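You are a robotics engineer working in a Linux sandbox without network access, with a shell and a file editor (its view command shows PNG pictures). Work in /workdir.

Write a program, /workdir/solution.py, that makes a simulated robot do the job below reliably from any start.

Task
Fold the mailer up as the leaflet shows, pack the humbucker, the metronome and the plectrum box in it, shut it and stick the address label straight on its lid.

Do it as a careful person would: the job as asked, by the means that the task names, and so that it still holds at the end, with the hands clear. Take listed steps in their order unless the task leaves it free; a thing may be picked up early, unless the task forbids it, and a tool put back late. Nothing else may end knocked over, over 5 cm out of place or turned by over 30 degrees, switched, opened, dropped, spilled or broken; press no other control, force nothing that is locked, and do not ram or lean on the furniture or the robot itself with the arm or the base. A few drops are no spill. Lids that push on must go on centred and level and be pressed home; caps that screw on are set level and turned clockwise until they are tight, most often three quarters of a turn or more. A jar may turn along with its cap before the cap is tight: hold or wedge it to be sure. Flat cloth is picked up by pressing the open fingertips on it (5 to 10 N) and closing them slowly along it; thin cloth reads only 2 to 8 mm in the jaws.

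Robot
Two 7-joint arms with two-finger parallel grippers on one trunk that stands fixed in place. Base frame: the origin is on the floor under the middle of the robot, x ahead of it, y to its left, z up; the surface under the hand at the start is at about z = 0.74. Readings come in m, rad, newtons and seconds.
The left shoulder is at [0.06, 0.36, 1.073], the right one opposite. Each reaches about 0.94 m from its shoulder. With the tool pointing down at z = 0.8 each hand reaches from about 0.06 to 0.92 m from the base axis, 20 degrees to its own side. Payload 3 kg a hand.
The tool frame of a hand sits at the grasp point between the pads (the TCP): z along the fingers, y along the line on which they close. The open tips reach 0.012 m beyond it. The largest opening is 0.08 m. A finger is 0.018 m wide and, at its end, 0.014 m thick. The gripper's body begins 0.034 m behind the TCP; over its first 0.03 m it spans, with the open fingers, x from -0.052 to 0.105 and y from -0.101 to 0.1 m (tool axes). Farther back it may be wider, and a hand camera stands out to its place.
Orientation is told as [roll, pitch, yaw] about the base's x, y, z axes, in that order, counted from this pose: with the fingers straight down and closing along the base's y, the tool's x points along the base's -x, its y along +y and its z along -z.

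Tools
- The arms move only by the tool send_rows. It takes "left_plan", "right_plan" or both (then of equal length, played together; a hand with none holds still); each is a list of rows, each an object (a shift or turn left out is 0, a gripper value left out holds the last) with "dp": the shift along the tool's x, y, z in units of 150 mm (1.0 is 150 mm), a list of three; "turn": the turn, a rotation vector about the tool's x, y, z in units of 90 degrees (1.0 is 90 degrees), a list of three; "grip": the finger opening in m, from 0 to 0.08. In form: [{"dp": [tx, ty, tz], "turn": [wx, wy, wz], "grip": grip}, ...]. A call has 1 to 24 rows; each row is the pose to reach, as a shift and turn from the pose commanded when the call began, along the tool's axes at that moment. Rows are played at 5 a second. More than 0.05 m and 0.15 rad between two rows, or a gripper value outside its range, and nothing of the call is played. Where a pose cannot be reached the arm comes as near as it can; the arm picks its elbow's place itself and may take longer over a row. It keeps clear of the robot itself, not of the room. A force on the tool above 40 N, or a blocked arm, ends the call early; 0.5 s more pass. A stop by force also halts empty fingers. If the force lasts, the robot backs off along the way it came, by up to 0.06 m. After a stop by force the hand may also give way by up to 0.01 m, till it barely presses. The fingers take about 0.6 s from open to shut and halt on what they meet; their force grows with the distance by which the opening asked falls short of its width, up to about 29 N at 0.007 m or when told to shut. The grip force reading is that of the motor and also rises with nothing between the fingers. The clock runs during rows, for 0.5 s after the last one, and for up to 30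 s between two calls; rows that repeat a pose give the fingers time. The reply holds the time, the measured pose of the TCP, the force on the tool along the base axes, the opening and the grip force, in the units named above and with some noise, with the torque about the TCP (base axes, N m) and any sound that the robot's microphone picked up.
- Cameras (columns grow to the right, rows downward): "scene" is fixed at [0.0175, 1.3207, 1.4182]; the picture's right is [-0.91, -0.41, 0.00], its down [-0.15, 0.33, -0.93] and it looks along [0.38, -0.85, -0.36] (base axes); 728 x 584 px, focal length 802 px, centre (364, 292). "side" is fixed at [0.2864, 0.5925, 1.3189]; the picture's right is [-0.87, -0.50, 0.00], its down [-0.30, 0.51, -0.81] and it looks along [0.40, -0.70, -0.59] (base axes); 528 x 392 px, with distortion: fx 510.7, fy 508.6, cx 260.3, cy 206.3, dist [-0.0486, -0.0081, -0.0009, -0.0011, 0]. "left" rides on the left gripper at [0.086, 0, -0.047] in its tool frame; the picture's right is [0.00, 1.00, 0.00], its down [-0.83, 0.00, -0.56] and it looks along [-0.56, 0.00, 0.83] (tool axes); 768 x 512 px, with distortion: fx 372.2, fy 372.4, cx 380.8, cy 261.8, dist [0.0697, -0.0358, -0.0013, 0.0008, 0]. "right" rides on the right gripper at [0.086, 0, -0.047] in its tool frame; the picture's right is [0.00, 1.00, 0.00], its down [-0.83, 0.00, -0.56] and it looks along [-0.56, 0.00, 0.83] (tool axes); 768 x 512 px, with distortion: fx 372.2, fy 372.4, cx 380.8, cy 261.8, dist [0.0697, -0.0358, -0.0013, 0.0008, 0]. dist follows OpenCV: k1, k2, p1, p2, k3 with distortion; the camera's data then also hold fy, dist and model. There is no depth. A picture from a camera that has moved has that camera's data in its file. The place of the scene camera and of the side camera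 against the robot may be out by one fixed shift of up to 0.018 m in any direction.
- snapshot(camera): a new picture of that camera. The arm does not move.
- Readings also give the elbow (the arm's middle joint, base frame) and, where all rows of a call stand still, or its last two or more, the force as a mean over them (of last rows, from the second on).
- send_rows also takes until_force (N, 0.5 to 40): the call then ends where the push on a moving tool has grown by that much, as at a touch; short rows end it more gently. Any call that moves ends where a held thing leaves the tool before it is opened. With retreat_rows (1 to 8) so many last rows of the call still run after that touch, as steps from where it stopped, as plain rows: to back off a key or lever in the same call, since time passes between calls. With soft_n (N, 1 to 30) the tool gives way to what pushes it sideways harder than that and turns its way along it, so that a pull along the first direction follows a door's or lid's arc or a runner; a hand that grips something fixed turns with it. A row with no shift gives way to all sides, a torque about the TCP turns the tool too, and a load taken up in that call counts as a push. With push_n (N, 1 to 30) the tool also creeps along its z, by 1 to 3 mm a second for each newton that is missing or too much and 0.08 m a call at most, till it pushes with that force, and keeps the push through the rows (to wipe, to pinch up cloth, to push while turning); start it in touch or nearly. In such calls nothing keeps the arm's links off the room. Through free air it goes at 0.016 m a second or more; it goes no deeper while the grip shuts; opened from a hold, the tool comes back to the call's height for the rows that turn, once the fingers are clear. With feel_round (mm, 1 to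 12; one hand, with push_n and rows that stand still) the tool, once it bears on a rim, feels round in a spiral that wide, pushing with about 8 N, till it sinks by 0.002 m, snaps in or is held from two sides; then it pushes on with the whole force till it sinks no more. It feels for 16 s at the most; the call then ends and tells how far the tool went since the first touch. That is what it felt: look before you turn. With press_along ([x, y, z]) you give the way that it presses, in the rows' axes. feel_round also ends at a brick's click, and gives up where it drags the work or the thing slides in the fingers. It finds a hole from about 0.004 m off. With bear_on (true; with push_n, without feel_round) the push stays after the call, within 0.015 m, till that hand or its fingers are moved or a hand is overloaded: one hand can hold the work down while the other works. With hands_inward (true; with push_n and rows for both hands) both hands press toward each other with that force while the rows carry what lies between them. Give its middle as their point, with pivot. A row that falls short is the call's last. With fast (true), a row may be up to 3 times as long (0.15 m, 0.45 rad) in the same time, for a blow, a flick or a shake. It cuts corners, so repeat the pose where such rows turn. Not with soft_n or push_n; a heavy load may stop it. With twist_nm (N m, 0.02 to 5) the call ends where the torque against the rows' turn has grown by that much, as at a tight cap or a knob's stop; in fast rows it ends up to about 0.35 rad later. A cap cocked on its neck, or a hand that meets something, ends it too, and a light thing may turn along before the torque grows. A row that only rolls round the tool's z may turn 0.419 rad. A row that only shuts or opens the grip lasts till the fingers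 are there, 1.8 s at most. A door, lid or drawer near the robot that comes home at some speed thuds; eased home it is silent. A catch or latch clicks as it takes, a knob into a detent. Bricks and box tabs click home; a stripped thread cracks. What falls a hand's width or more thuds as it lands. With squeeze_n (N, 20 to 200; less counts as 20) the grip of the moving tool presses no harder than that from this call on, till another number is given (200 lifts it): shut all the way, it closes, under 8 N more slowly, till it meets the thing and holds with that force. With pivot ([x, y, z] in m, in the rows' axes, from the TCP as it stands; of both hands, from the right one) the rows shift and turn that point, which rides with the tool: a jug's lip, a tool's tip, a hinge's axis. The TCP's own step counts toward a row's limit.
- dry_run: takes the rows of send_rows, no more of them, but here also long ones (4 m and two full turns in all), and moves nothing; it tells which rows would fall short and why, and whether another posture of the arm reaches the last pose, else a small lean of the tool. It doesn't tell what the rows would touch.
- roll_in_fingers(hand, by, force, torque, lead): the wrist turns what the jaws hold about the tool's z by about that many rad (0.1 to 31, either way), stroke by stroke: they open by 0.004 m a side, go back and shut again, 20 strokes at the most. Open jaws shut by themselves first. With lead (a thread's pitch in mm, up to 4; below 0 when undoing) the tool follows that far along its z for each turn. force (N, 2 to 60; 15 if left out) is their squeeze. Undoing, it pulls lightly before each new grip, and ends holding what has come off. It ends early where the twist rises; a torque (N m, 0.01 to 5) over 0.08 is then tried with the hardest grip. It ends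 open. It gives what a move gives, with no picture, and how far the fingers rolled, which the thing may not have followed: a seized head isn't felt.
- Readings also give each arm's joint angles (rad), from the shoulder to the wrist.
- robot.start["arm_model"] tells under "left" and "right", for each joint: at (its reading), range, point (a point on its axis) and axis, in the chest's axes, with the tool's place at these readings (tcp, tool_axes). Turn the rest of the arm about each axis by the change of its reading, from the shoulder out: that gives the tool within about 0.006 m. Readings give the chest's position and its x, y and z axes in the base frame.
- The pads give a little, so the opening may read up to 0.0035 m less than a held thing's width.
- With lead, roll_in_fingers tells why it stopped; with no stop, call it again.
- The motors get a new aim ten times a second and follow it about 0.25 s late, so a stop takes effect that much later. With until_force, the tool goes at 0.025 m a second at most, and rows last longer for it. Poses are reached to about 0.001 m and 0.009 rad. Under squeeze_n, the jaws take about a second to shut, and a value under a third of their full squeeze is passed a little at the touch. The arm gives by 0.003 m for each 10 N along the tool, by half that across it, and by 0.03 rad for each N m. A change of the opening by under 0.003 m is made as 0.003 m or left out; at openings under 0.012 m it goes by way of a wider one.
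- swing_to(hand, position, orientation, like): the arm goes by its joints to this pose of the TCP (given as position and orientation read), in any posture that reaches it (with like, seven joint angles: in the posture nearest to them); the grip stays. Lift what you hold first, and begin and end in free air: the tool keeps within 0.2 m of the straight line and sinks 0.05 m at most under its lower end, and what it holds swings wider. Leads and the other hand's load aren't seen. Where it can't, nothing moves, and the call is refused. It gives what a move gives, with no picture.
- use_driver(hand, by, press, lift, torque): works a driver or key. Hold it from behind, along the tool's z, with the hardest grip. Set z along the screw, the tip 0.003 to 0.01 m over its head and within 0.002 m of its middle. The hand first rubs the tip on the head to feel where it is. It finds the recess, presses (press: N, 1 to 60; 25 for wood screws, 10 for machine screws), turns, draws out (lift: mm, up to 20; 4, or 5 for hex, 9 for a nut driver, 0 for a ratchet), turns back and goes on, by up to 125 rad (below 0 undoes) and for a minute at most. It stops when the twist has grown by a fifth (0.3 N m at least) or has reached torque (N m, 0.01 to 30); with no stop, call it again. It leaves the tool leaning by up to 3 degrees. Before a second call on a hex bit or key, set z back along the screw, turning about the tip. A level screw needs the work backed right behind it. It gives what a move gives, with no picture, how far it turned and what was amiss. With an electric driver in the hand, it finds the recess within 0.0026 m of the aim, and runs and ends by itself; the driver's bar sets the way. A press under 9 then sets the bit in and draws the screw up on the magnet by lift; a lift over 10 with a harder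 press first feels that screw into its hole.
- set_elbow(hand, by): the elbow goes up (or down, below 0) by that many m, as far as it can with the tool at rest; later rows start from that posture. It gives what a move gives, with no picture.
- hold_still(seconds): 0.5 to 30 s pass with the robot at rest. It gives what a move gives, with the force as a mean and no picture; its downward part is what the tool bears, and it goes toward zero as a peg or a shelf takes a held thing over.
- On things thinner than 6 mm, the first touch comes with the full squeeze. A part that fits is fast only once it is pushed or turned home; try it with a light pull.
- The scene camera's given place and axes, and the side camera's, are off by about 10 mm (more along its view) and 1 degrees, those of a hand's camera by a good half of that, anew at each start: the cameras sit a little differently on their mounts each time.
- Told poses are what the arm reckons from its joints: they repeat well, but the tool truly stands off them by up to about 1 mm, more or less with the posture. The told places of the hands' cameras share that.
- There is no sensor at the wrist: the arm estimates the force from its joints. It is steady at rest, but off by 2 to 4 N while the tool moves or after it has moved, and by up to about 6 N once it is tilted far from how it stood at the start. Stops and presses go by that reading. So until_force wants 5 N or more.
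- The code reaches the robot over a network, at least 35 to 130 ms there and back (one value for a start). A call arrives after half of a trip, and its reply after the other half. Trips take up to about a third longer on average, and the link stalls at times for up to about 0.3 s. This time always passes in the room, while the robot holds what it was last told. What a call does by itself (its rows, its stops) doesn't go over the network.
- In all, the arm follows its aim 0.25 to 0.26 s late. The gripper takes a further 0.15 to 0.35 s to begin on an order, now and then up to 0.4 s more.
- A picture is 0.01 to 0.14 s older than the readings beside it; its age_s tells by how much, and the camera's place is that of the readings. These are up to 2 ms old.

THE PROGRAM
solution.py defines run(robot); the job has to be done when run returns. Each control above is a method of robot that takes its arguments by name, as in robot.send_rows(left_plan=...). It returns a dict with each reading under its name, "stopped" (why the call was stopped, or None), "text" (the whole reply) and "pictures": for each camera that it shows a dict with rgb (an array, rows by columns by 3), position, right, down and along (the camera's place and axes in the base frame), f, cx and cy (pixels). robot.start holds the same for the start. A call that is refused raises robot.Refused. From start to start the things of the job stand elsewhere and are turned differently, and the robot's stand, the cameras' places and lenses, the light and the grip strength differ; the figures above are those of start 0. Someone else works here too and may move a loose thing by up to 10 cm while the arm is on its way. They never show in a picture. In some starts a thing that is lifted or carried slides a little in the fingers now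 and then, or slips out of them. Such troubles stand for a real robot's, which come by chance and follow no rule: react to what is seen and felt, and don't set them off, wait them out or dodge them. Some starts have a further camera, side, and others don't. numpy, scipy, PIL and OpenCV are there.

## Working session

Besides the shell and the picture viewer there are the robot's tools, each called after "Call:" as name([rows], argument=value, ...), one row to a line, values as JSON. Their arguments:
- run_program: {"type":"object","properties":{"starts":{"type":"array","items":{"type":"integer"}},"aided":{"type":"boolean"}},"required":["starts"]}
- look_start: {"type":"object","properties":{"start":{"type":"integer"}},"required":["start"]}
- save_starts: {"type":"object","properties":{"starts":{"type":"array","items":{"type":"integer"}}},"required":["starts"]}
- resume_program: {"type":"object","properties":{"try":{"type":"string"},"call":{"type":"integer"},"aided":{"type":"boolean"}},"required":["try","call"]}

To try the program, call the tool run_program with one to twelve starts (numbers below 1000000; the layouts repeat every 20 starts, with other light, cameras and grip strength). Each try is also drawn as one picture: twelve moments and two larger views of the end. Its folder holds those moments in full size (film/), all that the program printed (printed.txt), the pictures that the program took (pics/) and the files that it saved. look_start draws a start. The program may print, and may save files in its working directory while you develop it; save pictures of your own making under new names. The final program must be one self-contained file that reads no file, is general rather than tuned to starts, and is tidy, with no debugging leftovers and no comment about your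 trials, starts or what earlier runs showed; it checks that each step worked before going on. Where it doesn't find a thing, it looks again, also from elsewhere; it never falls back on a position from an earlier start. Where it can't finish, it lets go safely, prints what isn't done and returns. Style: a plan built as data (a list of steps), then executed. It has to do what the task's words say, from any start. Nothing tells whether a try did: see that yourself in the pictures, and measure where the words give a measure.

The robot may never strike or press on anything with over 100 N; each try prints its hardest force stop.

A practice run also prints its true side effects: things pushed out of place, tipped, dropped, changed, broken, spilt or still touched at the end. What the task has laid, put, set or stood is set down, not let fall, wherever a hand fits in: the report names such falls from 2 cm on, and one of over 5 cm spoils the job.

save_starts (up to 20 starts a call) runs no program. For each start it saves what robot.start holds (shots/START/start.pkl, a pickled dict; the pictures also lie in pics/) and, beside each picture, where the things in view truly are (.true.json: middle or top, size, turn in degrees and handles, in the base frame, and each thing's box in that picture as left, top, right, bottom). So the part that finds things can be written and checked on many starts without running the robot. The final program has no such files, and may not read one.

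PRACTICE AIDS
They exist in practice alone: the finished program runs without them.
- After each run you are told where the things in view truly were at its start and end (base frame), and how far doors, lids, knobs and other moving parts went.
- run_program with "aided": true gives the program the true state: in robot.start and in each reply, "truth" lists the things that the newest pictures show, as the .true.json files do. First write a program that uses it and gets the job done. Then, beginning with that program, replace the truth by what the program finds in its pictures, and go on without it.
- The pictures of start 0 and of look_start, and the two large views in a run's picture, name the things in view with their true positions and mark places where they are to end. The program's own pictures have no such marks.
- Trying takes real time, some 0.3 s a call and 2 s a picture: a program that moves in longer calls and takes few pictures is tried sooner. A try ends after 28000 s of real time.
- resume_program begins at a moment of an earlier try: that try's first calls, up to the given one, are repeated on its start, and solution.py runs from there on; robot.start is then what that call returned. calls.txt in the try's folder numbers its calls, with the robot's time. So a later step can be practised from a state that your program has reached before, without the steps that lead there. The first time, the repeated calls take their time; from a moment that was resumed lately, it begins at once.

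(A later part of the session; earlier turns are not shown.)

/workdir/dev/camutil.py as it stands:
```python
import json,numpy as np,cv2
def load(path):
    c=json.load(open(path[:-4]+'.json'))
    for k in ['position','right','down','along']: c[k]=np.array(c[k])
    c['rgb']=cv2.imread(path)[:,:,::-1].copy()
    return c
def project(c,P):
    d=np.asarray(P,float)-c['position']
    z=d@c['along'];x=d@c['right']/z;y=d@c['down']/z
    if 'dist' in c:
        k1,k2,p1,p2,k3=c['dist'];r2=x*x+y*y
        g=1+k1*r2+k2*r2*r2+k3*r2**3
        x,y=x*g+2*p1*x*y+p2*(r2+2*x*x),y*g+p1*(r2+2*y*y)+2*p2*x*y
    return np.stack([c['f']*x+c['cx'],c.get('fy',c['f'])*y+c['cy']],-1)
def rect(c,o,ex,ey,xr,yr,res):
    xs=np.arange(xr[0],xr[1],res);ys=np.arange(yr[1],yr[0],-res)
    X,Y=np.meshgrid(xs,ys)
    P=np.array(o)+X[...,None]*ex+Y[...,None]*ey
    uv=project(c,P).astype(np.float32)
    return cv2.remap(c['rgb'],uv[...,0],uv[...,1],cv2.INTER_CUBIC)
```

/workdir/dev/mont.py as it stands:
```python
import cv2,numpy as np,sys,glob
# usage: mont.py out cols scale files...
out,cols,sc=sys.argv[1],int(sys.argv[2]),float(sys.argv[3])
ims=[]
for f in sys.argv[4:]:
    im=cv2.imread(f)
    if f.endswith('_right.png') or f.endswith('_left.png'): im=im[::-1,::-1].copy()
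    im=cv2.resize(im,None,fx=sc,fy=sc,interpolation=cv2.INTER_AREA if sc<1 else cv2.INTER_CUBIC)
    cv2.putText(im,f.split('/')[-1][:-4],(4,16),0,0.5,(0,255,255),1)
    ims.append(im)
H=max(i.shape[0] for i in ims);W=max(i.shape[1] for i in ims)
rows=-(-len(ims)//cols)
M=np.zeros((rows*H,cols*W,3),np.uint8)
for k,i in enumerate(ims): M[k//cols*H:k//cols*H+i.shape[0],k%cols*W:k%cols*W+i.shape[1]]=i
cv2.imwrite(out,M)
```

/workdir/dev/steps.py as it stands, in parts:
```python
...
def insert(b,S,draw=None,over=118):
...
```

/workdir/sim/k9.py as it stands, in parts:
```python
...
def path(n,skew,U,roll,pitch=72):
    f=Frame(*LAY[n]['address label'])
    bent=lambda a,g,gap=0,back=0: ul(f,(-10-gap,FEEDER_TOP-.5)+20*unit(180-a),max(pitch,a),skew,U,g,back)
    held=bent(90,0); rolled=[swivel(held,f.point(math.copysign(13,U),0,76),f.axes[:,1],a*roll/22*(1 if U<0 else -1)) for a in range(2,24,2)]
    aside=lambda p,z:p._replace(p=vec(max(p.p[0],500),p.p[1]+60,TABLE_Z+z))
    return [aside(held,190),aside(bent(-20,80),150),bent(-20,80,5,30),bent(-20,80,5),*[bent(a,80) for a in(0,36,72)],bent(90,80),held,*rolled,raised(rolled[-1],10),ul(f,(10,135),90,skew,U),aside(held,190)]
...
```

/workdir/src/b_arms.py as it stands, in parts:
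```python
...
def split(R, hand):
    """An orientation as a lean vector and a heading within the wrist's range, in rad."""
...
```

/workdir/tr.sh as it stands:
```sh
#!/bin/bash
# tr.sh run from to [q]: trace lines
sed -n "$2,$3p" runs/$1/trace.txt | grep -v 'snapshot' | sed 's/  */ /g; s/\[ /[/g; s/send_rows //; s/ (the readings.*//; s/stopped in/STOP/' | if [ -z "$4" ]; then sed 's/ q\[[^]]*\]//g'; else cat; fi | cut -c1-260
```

```bash
cd /workdir; head -2 runs/064_start1/trace.txt | cut -c1-300; ./tr.sh 064_start1 36 132 | cut -c1-190; python3 dev/mont.py v/a.png 2 1 runs/064_start1/film/09_604s.png runs/064_start1/film/10_711s.png
```

```text
291 send_rows pack/travel t=499.9 L p[491.6 257.9 952.7] F[-0.1  1.3  1.5] w79.8 q[1.32, -0.27, -1.1, 2.55, -0.35, 0.75, 0.48] R p[ 520.1 -140.2  981.5] F[0.3 0.  0.7] w80.0 q[0.73, 0.0, -0.28, 2.31, 0.0, 0.82, -1.13] 
292 swing_to pack/travel/swing t=502.0 L p[491.1 257.8 952.2] F[ 1.3 -0.5  1. ] w79.8 q[0.5, -0.13, -0.27, 2.56, -0.05, 0.7, 0.27] R p[ 520.  -140.1  981.4] F[-0.9 -0.6  0.2] w80.0 q[0.73, 0.0, -0.28, 2.31, 0.0, 0.82, -1.13] 
326 fold_wing t=544.2 L p[524. 258.3 981.9] F[0.1 2.4 -0.1] w79.8 R p[520.7 -142.2 982.2] F[0.3 0.1 -1.1] w80.0 
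327 swing_to fold_wing/swing t=546.5 L p[523.9 258.3 982.1] F[0.8 1.1 -0.3] w79.8 R p[569.2 23.7 984.9] F[0.3 -1.8 -1.4] w80.0 
328 hold_still fold_wing/swing/wait t=547.5 L p[524.1 258.2 982.1] F[0.8 1. -0.3] w79.8 R p[569.4 23.7 984.5] F[0.5 -2.1 -1.7] w80.0 
329 fold_wing/swing t=548.8 L p[524. 258.3 982.1] F[0.9 1.1 -0.2] w79.8 R p[569.4 23.7 984.5] F[0.5 -2.2 -1.6] w50.0 
330 fold_wing t=550.0 L p[524. 258.5 982. ] F[1.4 0.9 0.3] w79.8 R p[570.6 56.3 922.2] F[-0.1 -1.4 -1.6] w50.0 
331 fold_wing t=551.6 L p[524. 258.3 982.1] F[1. 0.9 0.3] w79.8 R p[576.9 56.4 922.7] F[-1.4 -0.1 -0.2] w2.7 
332 fold_wing t=552.5 L p[523.8 258.3 982.1] F[1.1 0.8 0.3] w79.8 R p[577.6 56.3 922.5] F[-1.5 -0.8 7.4] w2.7 
333 fold_wing t=554.6 L p[523.6 258.3 982.3] F[1.1 0.8 0.3] w79.8 R p[579.2 56.2 921.7] F[-1.3 -0.1 23.5] w2.7 
334 swing_to fold_wing/swing t=557.8 L p[579.6 237.6 916.2] F[-2.1 0.3 1.1] w79.8 R p[579.4 56.1 921.3] F[-1.3 -1.4 23.7] w2.7 
335 hold_still fold_wing/swing/wait t=558.9 L p[579.8 237.5 915.9] F[-1.5 0.3 1.3] w79.8 R p[579.6 56.1 921.3] F[-1.2 -1.4 23.2] w2.7 
336 fold_wing/swing t=560.1 L p[580. 238.1 915.4] F[-1.8 -0.3 1.1] w0.0 R p[579.6 56. 921.2] F[-1.2 -1.5 23.1] w2.7 
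337 fold_wing t=564.7 L p[546.9 130.4 856.9] F[-0.7 3.1 0.4] w0.0 R p[579.6 55.7 920.6] F[-1.2 -1.3 23.1] w2.7 
338 hold_still fold_wing/wait t=571.2 L p[547.3 130.9 857.1] F[-1.3 2. -0.6] w0.0 R p[579.8 55.4 920.5] F[-0.6 -1.4 22.8] w2.7 
339 fold_wing t=573.2 L p[548. 211.5 909.6] F[-0.3 1.2 -0.3] w0.0 R p[580.1 55.4 920.2] F[-1.1 -2.2 23.1] w2.7 
340 swing_to fold_wing/swing t=576.4 L p[524. 257.8 982.8] F[1. -1.5 -0.4] w0.0 R p[580. 55.6 919.9] F[-0.9 -1.6 22.5] w2.7 
341 hold_still fold_wing/swing/wait t=577.5 L p[523.9 257.7 982.5] F[1.2 -1.5 -0.3] w0.0 R p[580. 55.6 919.9] F[-0.8 -1.6 23. ] w2.7 
342 fold_wing/swing t=578.8 L p[523.5 257.5 981.5] F[0.1 -0.7 -0.9] w79.8 R p[580. 55.6 919.9] F[-1.1 -1.7 22.8] w2.7 
343 fold_wing t=579.9 L p[524. 257.7 981.3] F[-0.3 0.2 -0.8] w79.8 R p[576.9 56.2 924.5] F[-1.4 -1.8 -0.5] w29.6 
344 fold_wing t=581.0 L p[524. 257.9 981.2] F[0.1 -0.2 -0.7] w79.8 R p[574.1 24.5 984.1] F[0.5 0. -0.8] w39.7 
345 swing_to fold_wing/swing t=583.2 L p[524. 257.4 981.6] F[0.4 0.2 -0.8] w79.8 R p[527.6 -142.7 982. ] F[0.6 -0.7 0.4] w39.7 
346 hold_still fold_wing/swing/wait t=584.2 L p[524. 257.5 981.6] F[0.5 0.3 -0.6] w79.8 R p[527.7 -142.2 981.9] F[0.6 -0.7 0.4] w39.7 
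347 fold_wing/swing t=585.5 L p[524. 257.5 981.5] F[0.4 0.6 -0.6] w79.8 R p[527.7 -142.2 981.9] F[0.6 -1. 0.3] w79.8 
348 look/views_from/travel t=586.2 L p[526.2 257.9 981.3] F[-0.8 1. -1.3] w79.8 R p[527.6 -142.2 981.9] F[0.7 -0.8 0.4] w79.8 
349 look/views_from/travel t=587.0 L p[526.2 257.9 981.5] F[-0.7 0.7 -1.2] w79.8 R p[525.5 -142.4 982.2] F[0.9 -0.9 1.2] w79.8 
350 hold_still look/views_from/wait t=588.0 L p[526.2 257.8 981.4] F[-0.3 0.8 -1.4] w79.8 R p[525.6 -142.5 982.1] F[1. -0.8 1.3] w79.8 
353 fold_wing t=589.2 L p[526.2 257.9 981.4] F[-0.2 0.7 -1.1] w79.8 R p[529.1 -143.8 981.9] F[-0.1 0.4 0.7] w79.8 
354 swing_to fold_wing/swing t=591.6 L p[569. 91.2 984.2] F[0.9 0.1 1.9] w79.8 R p[529.1 -143.9 982. ] F[-0.6 -0.3 0.9] w79.8 
355 hold_still fold_wing/swing/wait t=592.6 L p[569. 91.2 984.2] F[1.1 0.3 1.6] w79.8 R p[529.1 -143.7 982.1] F[-0.3 -0.2 0.9] w79.8 
356 fold_wing/swing t=593.9 L p[569.1 91.1 984.2] F[0.8 0.6 2.3] w50.0 R p[529.1 -143.7 982.1] F[-0.5 -0.2 1. ] w79.8 
357 fold_wing t=595.0 L p[570.6 58.9 922.7] F[1. 0.7 1.6] w50.0 R p[528.9 -143.6 982.2] F[-0.8 0.1 0.6] w79.8 
358 fold_wing t=596.5 L p[576.7 58.6 922.2] F[-0.4 0.6 0.3] w2.7 R p[529.1 -143.7 982.1] F[-0.7 -0.1 0.7] w79.8 
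359 fold_wing t=597.5 L p[577.3 58.9 922. ] F[-0.7 0.6 6.9] w2.7 R p[528.9 -143.7 982.2] F[-0.8 -0.2 0.4] w79.8 
360 fold_wing t=599.6 L p[580.3 59.1 920.4] F[-0.9 0.3 22.9] w2.7 R p[528.7 -143.8 982.3] F[-0.8 -0.2 0.5] w79.8 
361 swing_to fold_wing/swing t=603.0 L p[580.1 58.9 916.1] F[1.6 0.7 20. ] w2.7 R p[584.9 -122.6 915.9] F[-2.1 -1.9 -0.9] w79.8 
362 hold_still fold_wing/swing/wait t=604.0 L p[580. 58.9 916. ] F[1.7 1.2 22.7] w2.7 R p[584.7 -122.5 916. ] F[-1.9 -1.9 -1.1] w79.8 
363 fold_wing/swing t=605.2 L p[580. 58.8 915.9] F[1.9 1.3 22.5] w2.7 R p[584.7 -122.4 915.2] F[-1.2 -1.7 -1.3] w0.0 
364 fold_wing t=609.9 L p[580.4 59.1 915.1] F[1.6 0.5 23.5] w2.7 R p[550.2 -16.1 856.4] F[-2.2 -1.7 -2.6] w0.0 
365 hold_still fold_wing/wait t=616.5 L p[579.5 59.6 899.5] F[1.9 0. 9.2] w2.7 R p[550.6 -15.9 856.3] F[-2.5 -1.2 -3.1] w0.0 
366 fold_wing t=618.4 L p[578.7 59.3 898.6] F[1.9 -0.3 6.8] w2.7 R p[551.9 -96.9 909.5] F[-1.5 -1. -1.5] w0.0 
367 swing_to fold_wing/swing t=621.9 L p[578.5 59.3 898.3] F[1.7 -1. 6.7] w2.7 R p[529.9 -144.3 982.3] F[-0.9 0.2 0. ] w0.0 
368 hold_still fold_wing/swing/wait t=622.9 L p[578.5 59.3 898.3] F[1.8 -1.2 6.2] w2.7 R p[529.8 -144.2 982.3] F[-0.7 0.1 0. ] w0.0 
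369 fold_wing/swing t=624.2 L p[578.5 59.3 898.2] F[1.7 -1.1 6.3] w2.7 R p[529. -143.6 981.9] F[-1.8 -0.5 0.1] w80.0 
370 fold_wing t=625.3 L p[577.2 58.8 911.9] F[-0.9 -1.4 3.1] w29.8 R p[529. -143.5 981.9] F[-2.1 -0.8 -0.3] w80.0 
371 fold_wing t=626.4 L p[574.5 91.4 983.4] F[-0.4 0.7 1.1] w39.9 R p[529.2 -143.7 981.7] F[-1.6 -0.8 0. ] w80.0 
372 swing_to fold_wing/swing t=628.7 L p[523.2 256.3 982.4] F[0.6 2. -0.6] w39.9 R p[529. -143.4 981.9] F[-0.8 0. 0.9] w80.0 
373 hold_still fold_wing/swing/wait t=629.7 L p[523.3 256. 982.1] F[0.7 1.9 -0.9] w39.9 R p[529.1 -143.5 981.9] F[-0.6 -0.1 1. ] w80.0 
374 fold_wing/swing t=631.0 L p[522.9 255.9 982.2] F[1. 1.1 -0.6] w79.8 R p[529.1 -143.5 981.8] F[-0.7 0.1 1.3] w80.0 
375 look/views_from/travel t=631.7 L p[525.2 256.1 981.9] F[1.3 1.1 0.7] w79.8 R p[529.1 -143.6 981.9] F[-0.9 0.1 0.7] w80.0 
376 look/views_from/travel t=632.5 L p[525.3 256.2 981.8] F[0.7 1. 0.8] w79.8 R p[526.2 -143.4 981.6] F[-0.2 0. 1. ] w80.0 
377 hold_still look/views_from/wait t=633.5 L p[525.3 256.2 981.8] F[0.7 0.9 0.7] w79.8 R p[526.2 -143.5 981.4] F[-0.2 -0.1 1.1] w80.0 
380 shut_lid t=640.4 L p[521.1 309.9 981.9] F[0.2 1.5 1.6] w79.8 R p[526.2 -143.5 981.4] F[-0.5 0.1 1.2] w80.0 
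381 shut_lid t=641.5 L p[520.7 316.9 981.9] F[1.9 1.2 1.7] w79.8 R p[526.2 -143.5 981.4] F[-0.4 -0.2 1.2] w80.0 
382 swing_to shut_lid/swing t=644.2 L p[521.9 298.6 942.4] F[-2.2 1.5 -0.2] w79.8 R p[526. -143.3 981.6] F[0.1 -0.7 0.2] w80.0 
383 hold_still shut_lid/swing/wait t=645.2 L p[521.7 298.7 942.7] F[-1.6 1.3 0. ] w79.8 R p[526. -143.3 981.6] F[0. -0.5 0.2] w80.0 
384 shut_lid/swing t=646.5 L p[521.6 298.7 942.8] F[-0.9 2.1 -0.1] w67.8 R p[525.9 -143.4 981.6] F[-0.1 -0.8 0.1] w80.0 
385 shut_lid/bear t=648.6 L p[524. 162.4 811.2] F[-0.3 1.5 0.1] w67.8 R p[525.9 -143.3 981.6] F[-0.5 -1. -0.1] w80.0 
386 shut_lid/bear t=650.0 L p[525.6 162. 807.5] F[0.1 1.7 13.5] w67.8 R p[525.8 -143.4 981.7] F[-0.7 -0.9 0. ] w80.0 
387 shut_lid/bear t=651.1 L p[526.9 160.7 806.6] F[0.4 1. 20.4] w67.8 R p[525.7 -143.5 981.8] F[-0.4 -0.9 -0.2] w80.0 
388 shut_lid/fold_tuck_flap t=653.4 L p[527.4 160.5 806.5] F[0.9 1. 21.9] w68.0 R p[570.5 58.4 910.4] F[-0.7 0.1 0.1] w50.0 
389 shut_lid/fold_tuck_flap t=654.9 L p[527.3 160.5 806.5] F[1. 0.7 22.1] w68.0 R p[576.3 58.3 910. ] F[-0.9 -0.7 0.5] w0.0 
390 shut_lid/fold_tuck_flap t=658.4 L p[527.1 160.8 806.6] F[1.1 1.1 22.1] w68.0 R p[546.6 58.3 899.6] F[-7.6 -2.9 6.8] w0.0 
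391 hold_still shut_lid/fold_tuck_flap/wait t=661.0 L p[527.2 160.9 806.6] F[1.2 1.2 21.7] w68.0 R p[546.7 58.4 899.5] F[-7.1 -2.5 6.5] w0.0 
392 shut_lid/fold_tuck_flap t=662.7 L p[527.1 160.7 806.5] F[0.5 1. 22.7] w67.8 R p[565.1 58.6 905. ] F[-2.5 0.4 0.4] w0.0 
393 shut_lid/fold_tuck_flap t=664.2 L p[527.3 160.6 806.5] F[2.4 0.4 21.8] w67.8 R p[536.6 57.2 957.2] F[0.5 -0.6 0.4] w30.0 
394 shut_lid/fold_tuck_flap t=666.0 L p[527.3 160.6 806.5] F[2.1 -0.2 22. ] w68.0 R p[554. 58.3 962.6] F[0.1 -0.1 -0.9] w0.0 
395 shut_lid/fold_tuck_flap t=667.5 L p[527.2 160.6 806.5] F[2.3 0.1 21.6] w68.0 R p[554.7 58.1 943.8] F[-0.7 -0.6 0.2] w0.0 
396 shut_lid/fold_tuck_flap t=669.3 L p[527.3 160.6 806.5] F[2.3 0. 21.6] w68.0 R p[539.6 57.7 932.5] F[-0.4 -0.1 0.1] w0.0 
397 shut_lid/fold_tuck_flap t=671.0 L p[527.3 160.6 806.5] F[2.1 -0.1 22.6] w67.8 R p[530.2 57.6 899.8] F[-0.3 -0.1 2.6] w0.0 
398 shut_lid/fold_tuck_flap t=672.8 L p[527.3 160.6 806.5] F[2.3 0.4 21.9] w68.0 R p[552.1 57.3 952.2] F[-0.2 -0.3 -1. ] w80.0 
399 shut_lid t=673.8 L p[527.3 160.6 806.5] F[2.2 -0.1 22. ] w68.0 R p[550.8 58.1 898.5] F[-1.1 0.2 2.7] w80.0 
400 shut_lid t=675.7 L p[525.7 161.2 805.5] F[-1. 0.7 19.6] w68.3 R p[486. 55.4 888.7] F[9.7 -3.7 20. ] w80.0 
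401 shut_lid t=676.9 L p[525.7 161.1 805.3] F[-0.6 2.5 21.5] w68.0 R p[497.2 55.8 879.4] F[-2.7 -6.2 20.2] w78.1 
402 shut_lid t=678.7 L p[525.8 161.1 805.3] F[-1.2 2.2 22.1] w68.3 R p[493.5 56.3 864.2] F[3.4 -2.8 7.5] w63.4 
403 shut_lid t=680.1 L p[525.7 161.1 805.3] F[-0.7 2.6 21.9] w68.3 R p[497.9 55.9 859. ] F[0.2 -7. 11.5] w55.9 
404 shut_lid t=681.6 L p[525.8 161.2 805.3] F[-1.2 2.6 21.5] w68.3 R p[504.6 55.3 851. ] F[2.3 -5.8 8.1] w47.5 
405 shut_lid t=683.0 L p[525.7 161.2 805.3] F[-0.6 2.8 21.3] w68.0 R p[505.7 54.7 845.8] F[-3. -9.7 14.2] w44.3 
406 shut_lid t=684.4 L p[525.8 161.4 805.2] F[-1.1 2.7 22.1] w68.3 R p[504.7 54.9 844.3] F[5.2 -4.9 24. ] w42.4 
407 shut_lid t=685.5 L p[526.7 162.2 805.9] F[-1.2 1.3 4.8] w68.0 R p[504.9 55.9 844.4] F[0. -0.6 6.1] w40.9 STOP row 2 (right hand): the force on the tool passed its limit at 40 N
408 back_off t=686.6 L p[526.7 162. 807.6] F[0.3 -0.1 -0.7] w80.0 R p[505.7 55.6 845.1] F[1.3 -2.2 3.2] w38.6 STOP row 1 (right hand): the held thing left the tool; the commanded pose is now
409 back_off t=687.4 L p[526.6 162.1 808.8] F[0.5 -0.1 -0.7] w80.0 R p[504.9 55.6 845.1] F[1.8 -3.4 3.6] w38.6 
410 back_off t=691.1 L p[525.7 220.7 979.4] F[-2.3 1.2 -0.5] w80.0 R p[504.5 55.8 844.9] F[1.2 -4.2 4.2] w38.6 
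411 back_off t=692.3 L p[525.9 220.9 979.3] F[-2.3 1.2 -0.4] w80.0 R p[504.3 55.7 847.1] F[-1.1 -1.5 1.1] w52.5 
412 back_off t=694.9 L p[526. 220.9 979.2] F[-1.8 0.7 -0.8] w80.0 R p[477.4 56.4 979.3] F[-0.8 -0.4 0.7] w52.5 
413 back_off t=697.0 L p[525.9 232.2 1017.5] F[-0.7 1.4 -1.7] w80.0 R p[477.8 -121.3 1014.6] F[-0.4 -0.3 0.4] w52.5 STOP row 8 (right hand): the arm was blocked (forearm on something outside
414 swing_to back_off/swing t=699.6 L p[480.2 240.1 1041.8] F[0. 0.7 -0.3] w80.0 R p[478.1 -121.2 1015.5] F[-0.2 0.4 1.2] w52.5 
415 hold_still back_off/swing/wait t=700.6 L p[480.4 240.5 1041.8] F[0. 0.3 0.4] w80.0 R p[478.2 -121.3 1015.5] F[-0.2 0.3 1.2] w52.5 
416 back_off/swing t=701.4 L p[479.8 239.7 1041.6] F[0.3 0.8 0.5] w80.0 R p[478.2 -121.3 1015.5] F[-0.1 0.3 1.2] w52.5 
417 swing_to back_off/swing t=702.4 L p[480. 239.4 1041.7] F[-0.5 0.6 0.8] w80.0 R p[478.6 -123.8 1016. ] F[-0.8 0. 0.8] w52.5 stopped (right hand): the arm was blocked (forearm on something
418 hold_still back_off/swing/wait t=703.5 L p[480. 239.5 1041.6] F[-0.6 0.5 0.9] w80.0 R p[478.7 -123.9 1016.1] F[-0.9 0.2 0.7] w52.5 
419 back_off/swing t=705.2 L p[479.9 239.2 1041.8] F[-0.1 -0.6 -0.6] w80.0 R p[476.1 -126. 1015.2] F[-1.2 -0.2 0.9] w79.6 STOP row 2 (right hand): the arm was blocked (forearm on something o
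420 swing_to look/views_from/travel/swing t=708.1 L p[527.1 256.6 981.7] F[0.1 0.3 2.4] w80.0 R p[476. -125.8 1015.2] F[-1. -1.3 0.8] w79.6 
421 hold_still look/views_from/travel/swing/wait t=709.2 L p[527.1 256.7 981.9] F[0.1 0.4 2.3] w80.0 R p[475.9 -125.8 1015.3] F[-1.1 -0.9 0.9] w79.6 
422 look/views_from/travel/swing t=709.9 L p[525.8 257.3 981.9] F[0.5 -0.3 2.3] w80.0 R p[476. -125.8 1015.3] F[-0.9 -1.1 1.1] w79.6 
```

View /workdir/v/a.png

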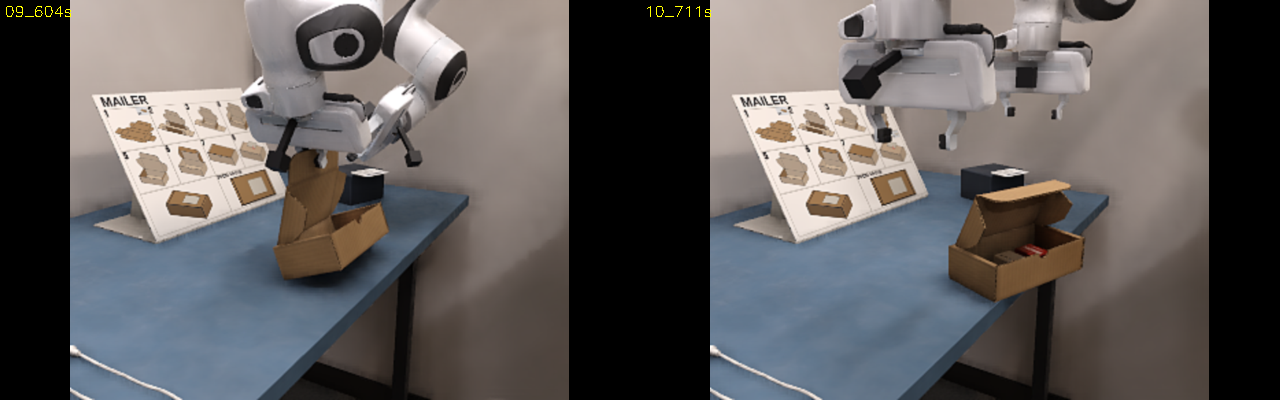

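```bash
cd /workdir; cat dev/elb.py dev/pv.py; python3 - <<'EOF'
import re,sys; sys.path.insert(0,'sim'); import kin,numpy as np
for l in open('runs/064_start1/trace.txt'):
    n=int(l.split()[0])
    if 345<n<420 and 'snap' not in l and 'hold_still' not in l:
        q=[eval(x) for x in re.findall(r'q(\[[^]]*\])',l)]
        P=kin.fk('right',q[1])[2]
        if n in(347,361,364,366,367) or n>387: print(n,l.split()[2][-22:],q[1],(P[2:5,1]*1000).round())
EOF
grep -n "tuck" dev/e2[5-9].py dev/e3[0-3].py | cut -c1-260 | head -20
```

```text
import sys,re,pickle,glob
exec(''.join(open(f'/workdir/src/{n}.py').read() for n in('a_geometry','b_arms')))
M=pickle.load(open('/workdir/shots/1/start.pkl','rb'))['arm_model']
np.set_printoptions(precision=2,suppress=True,linewidth=200)
for d in sorted(glob.glob(f'runs/{sys.argv[1]}_*')):
    print(d); best={}
    for l in open(d+'/trace.txt'):
        qs=[eval(s) for s in re.findall(r'q(\[[^]]*\])',l)][:2]
        w=l.split(); who=w[2].split('/')[0]
        J=skeleton(M['right'],qs[1])[1]*1000
        e=(min(J[3,1],J[4,1]),w[0],qs[1],J[3].round(),J[5].round())
        if who not in best or e[0]<best[who][0]: best[who]=e
        if 'blocked' in l: print('  BLOCKED',w[0],qs[1],J[3].round(),J[4].round(),J[5].round())
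    for k,e in best.items():
        if e[0]<-385: print('  ',k,round(e[0]),*e[1:])
"""offline perception helpers"""
import sys,glob,json,time,re,os
sys.path.insert(0,'/workdir/dev')
from camutil import load
exec(''.join(open(f'/workdir/src/{n}.py').read() for n in('a_geometry','b_arms','c_model','d_eyes')))
np.set_printoptions(precision=2,suppress=True,linewidth=200)
def truth(n):
    T={}
    for f in glob.glob(f'/workdir/shots/{n%20}/pics/*.true.json'):
        d=json.load(open(f)); d=d if isinstance(d,list) else d['things']
        for t in d: T[t['name']]=t
    return {k:vec(t['centre'][0]*1000,t['centre'][1]*1000,t.get('yaw',0)) for k,t in T.items() if 'centre' in t}
def views_of(run,opening=80):
    cams={h:Camera(load(f'{run}/pics/000_{h}.png')) for h in HANDS}
    V={os.path.basename(f)[:-4]:View(cams[h],load(f),opening) for h in HANDS for f in sorted(glob.glob(f'{run}/pics/*_{h}.png'))}
    return cams,V
def overlay(view,solids,inside=None,outside='table',im=None):
    im=view.picture['rgb'][...,::-1].copy() if im is None else im
    im[view.colours['seen']==0]//=2
    for p in view.project(along(np.vstack(solids),view.outline(solids))): cv2.circle(im,tuple(np.int32(p*16)),12,(0,255,255),-1,cv2.LINE_AA,4)
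    if inside:
        for p in view.edges(solids,inside,outside,3)[1]: cv2.circle(im,tuple(np.int32(p*16)),12,(0,0,255),-1,cv2.LINE_AA,4)
    return im
def sheet(ims,cols,scale):
    ims=[cv2.resize(i,None,fx=scale,fy=scale,interpolation=cv2.INTER_AREA) for i in ims]; ims+=[ims[0]*0]*(-len(ims)%cols)
    cv2.imwrite('/workdir/v/a.png',np.vstack([np.hstack(ims[i:i+cols]) for i in range(0,len(ims),cols)]))
def card_probe(angles):
    s=folded(angles); return [("card",fringe(s,-10)),("not card",fringe(s,10))]
def calibrated(run,n):
    cams,V=views_of(run); flat=folded({})
    def shape(p):
        cams['left'].error,cams['right'].error=p[3:9],p[9:]
        return [placed(s,*p[:3]) for s in flat]
    v,q=fit(list(V.values()),shape,np.append(truth(n)['mailer']+(3,-3,1),np.zeros(12)),(20,20,10)+MOUNT_SLACK*2,'card',reaches=(24,16,10,6,4,3))
    return cams,{k:View(w.camera,w.picture,80) for k,w in V.items()}
import pickle
def state_views(run,step,names,opening=80):
    st,_=pickle.load(open(f'/workdir/runs/{run}/state{step}.pkl','rb')); cams={}
    for h in HANDS: cams[h]=Camera.__new__(Camera); cams[h].__dict__.update(st['cameras'][h])
    return st,[View(cams[n.split('_')[1]],load(f'/workdir/runs/{run}/pics/{n}.png'),opening) for n in names]
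347 fold_wing/swing [0.81, 0.02, -0.38, 2.29, 0.01, 0.83, -1.15] [-355. -321. -181.]
361 fold_wing/swing [0.99, 0.35, -0.74, 2.33, 1.96, 0.99, -1.68] [-269. -252. -240.]
364 fold_wing [1.07, 0.5, -0.57, 2.26, 2.28, 0.92, -1.79] [-227. -195. -135.]
366 fold_wing [1.03, 0.29, -0.69, 2.4, 2.05, 0.92, -1.76] [-283. -257. -215.]
367 fold_wing/swing [0.8, 0.02, -0.36, 2.29, 0.01, 0.83, -1.16] [-355. -320. -177.]
388 hut_lid/fold_tuck_flap [0.78, 0.52, -0.11, 1.76, 0.08, 0.86, -0.96] [-250. -206.    5.]
389 hut_lid/fold_tuck_flap [0.78, 0.54, -0.11, 1.74, 0.08, 0.87, -0.96] [-246. -203.    8.]
390 hut_lid/fold_tuck_flap [1.94, 1.12, -1.29, 2.22, -0.6, -0.18, 0.3] [-95. -57. -33.]
392 hut_lid/fold_tuck_flap [1.13, 0.47, -0.44, 2.06, -0.44, 0.31, -0.44] [-231. -185.  -23.]
393 hut_lid/fold_tuck_flap [1.23, 0.31, -0.51, 2.14, -0.53, 0.38, -0.36] [-269. -218.  -29.]
394 hut_lid/fold_tuck_flap [0.88, 0.42, -0.2, 1.79, 0.11, 0.95, -0.96] [-261. -214.    6.]
395 hut_lid/fold_tuck_flap [0.88, 0.44, -0.2, 1.8, 0.11, 0.91, -0.96] [-256. -210.    6.]
396 hut_lid/fold_tuck_flap [0.89, 0.43, -0.19, 1.86, 0.11, 0.87, -0.95] [-258. -210.    5.]
397 hut_lid/fold_tuck_flap [0.92, 0.46, -0.21, 1.9, 0.14, 0.79, -0.96] [-248. -201.    5.]
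398 hut_lid/fold_tuck_flap [0.9, 0.43, -0.22, 1.81, 0.12, 0.92, -0.96] [-257. -211.    5.]
399 shut_lid [0.88, 0.51, -0.19, 1.83, 0.14, 0.82, -0.98] [-241. -197.    8.]
400 shut_lid [0.8, 0.55, -0.12, 1.75, 0.35, 1.21, -1.08] [-242. -198.   12.]
401 shut_lid [0.78, 0.59, -0.12, 1.71, 0.35, 1.21, -1.09] [-236. -196.   10.]
402 shut_lid [0.97, 0.45, -0.21, 2.05, 0.13, 0.63, -0.9] [-247. -196.   -3.]
403 shut_lid [1.07, 0.45, -0.3, 2.13, -0.0, 0.44, -0.77] [-239. -189.  -14.]
404 shut_lid [1.12, 0.48, -0.35, 2.14, -0.06, 0.35, -0.71] [-229. -179.  -15.]
405 shut_lid [1.21, 0.51, -0.44, 2.17, -0.13, 0.28, -0.62] [-216. -167.  -21.]
406 shut_lid [1.32, 0.54, -0.55, 2.19, -0.2, 0.22, -0.52] [-203. -155.  -24.]
407 shut_lid [1.42, 0.57, -0.64, 2.21, -0.24, 0.16, -0.44] [-191. -144.  -24.]
408 back_off [1.42, 0.57, -0.65, 2.2, -0.24, 0.17, -0.44] [-191. -144.  -24.]
409 back_off [1.43, 0.57, -0.65, 2.21, -0.24, 0.16, -0.44] [-191. -143.  -24.]
410 back_off [1.43, 0.57, -0.65, 2.21, -0.24, 0.16, -0.44] [-191. -143.  -24.]
411 back_off [1.43, 0.56, -0.65, 2.21, -0.24, 0.16, -0.44] [-194. -146.  -23.]
412 back_off [1.67, 0.2, -0.86, 2.26, -0.45, 0.46, -0.37] [-298. -239.  -26.]
413 back_off [1.49, -0.41, -0.96, 2.57, -1.07, 0.64, -0.25] [-486. -448. -210.]
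414 back_off/swing [1.49, -0.41, -0.95, 2.57, -1.07, 0.65, -0.25] [-486. -447. -207.]
416 back_off/swing [1.49, -0.41, -0.95, 2.57, -1.07, 0.65, -0.25] [-486. -447. -207.]
417 back_off/swing [1.48, -0.41, -0.94, 2.57, -1.05, 0.66, -0.23] [-485. -447. -208.]
419 back_off/swing [1.42, -0.39, -0.89, 2.58, -0.99, 0.65, -0.23] [-479. -441. -209.]
dev/e29.py:5:        S=Side(F,k); b.swing(S.hand,*station(S)); hold_tuck(b,S)
dev/e29.py:6:        fold_wing(b,S); free_tuck(b,S); angles(b,'wing done')
dev/e30.py:3:    S=Side(F,-1); b.move(right=[tuck_hold(S,49,40,70)]); b.swing('right',*station(Side(F,1)))
dev/e30.py:4:    S=Side(F,1); hold_tuck(b,S)
dev/e30.py:5:    fold_wing(b,S,top=150); free_tuck(b,S); angles(b,'wing done')
dev/e30.py:7:    S=Side(F,-1); fold_tuck(b,S); angles(b,'tuck'); shut(b,S); angles(b,'shut')
dev/e32.py:7:        S=Side(F,k); b.swing(S.hand,*station(S)); hold_tuck(b,S)
dev/e32.py:8:        fold_wing(b,S); free_tuck(b,S); angles(b,'wing done')
dev/e32.py:11:    hold_box(b,S); angles(b,'held'); fold_tuck(b,S); shut(b,S); unbear(b,'left',wall_hold(S),60); angles(b,'end')
```

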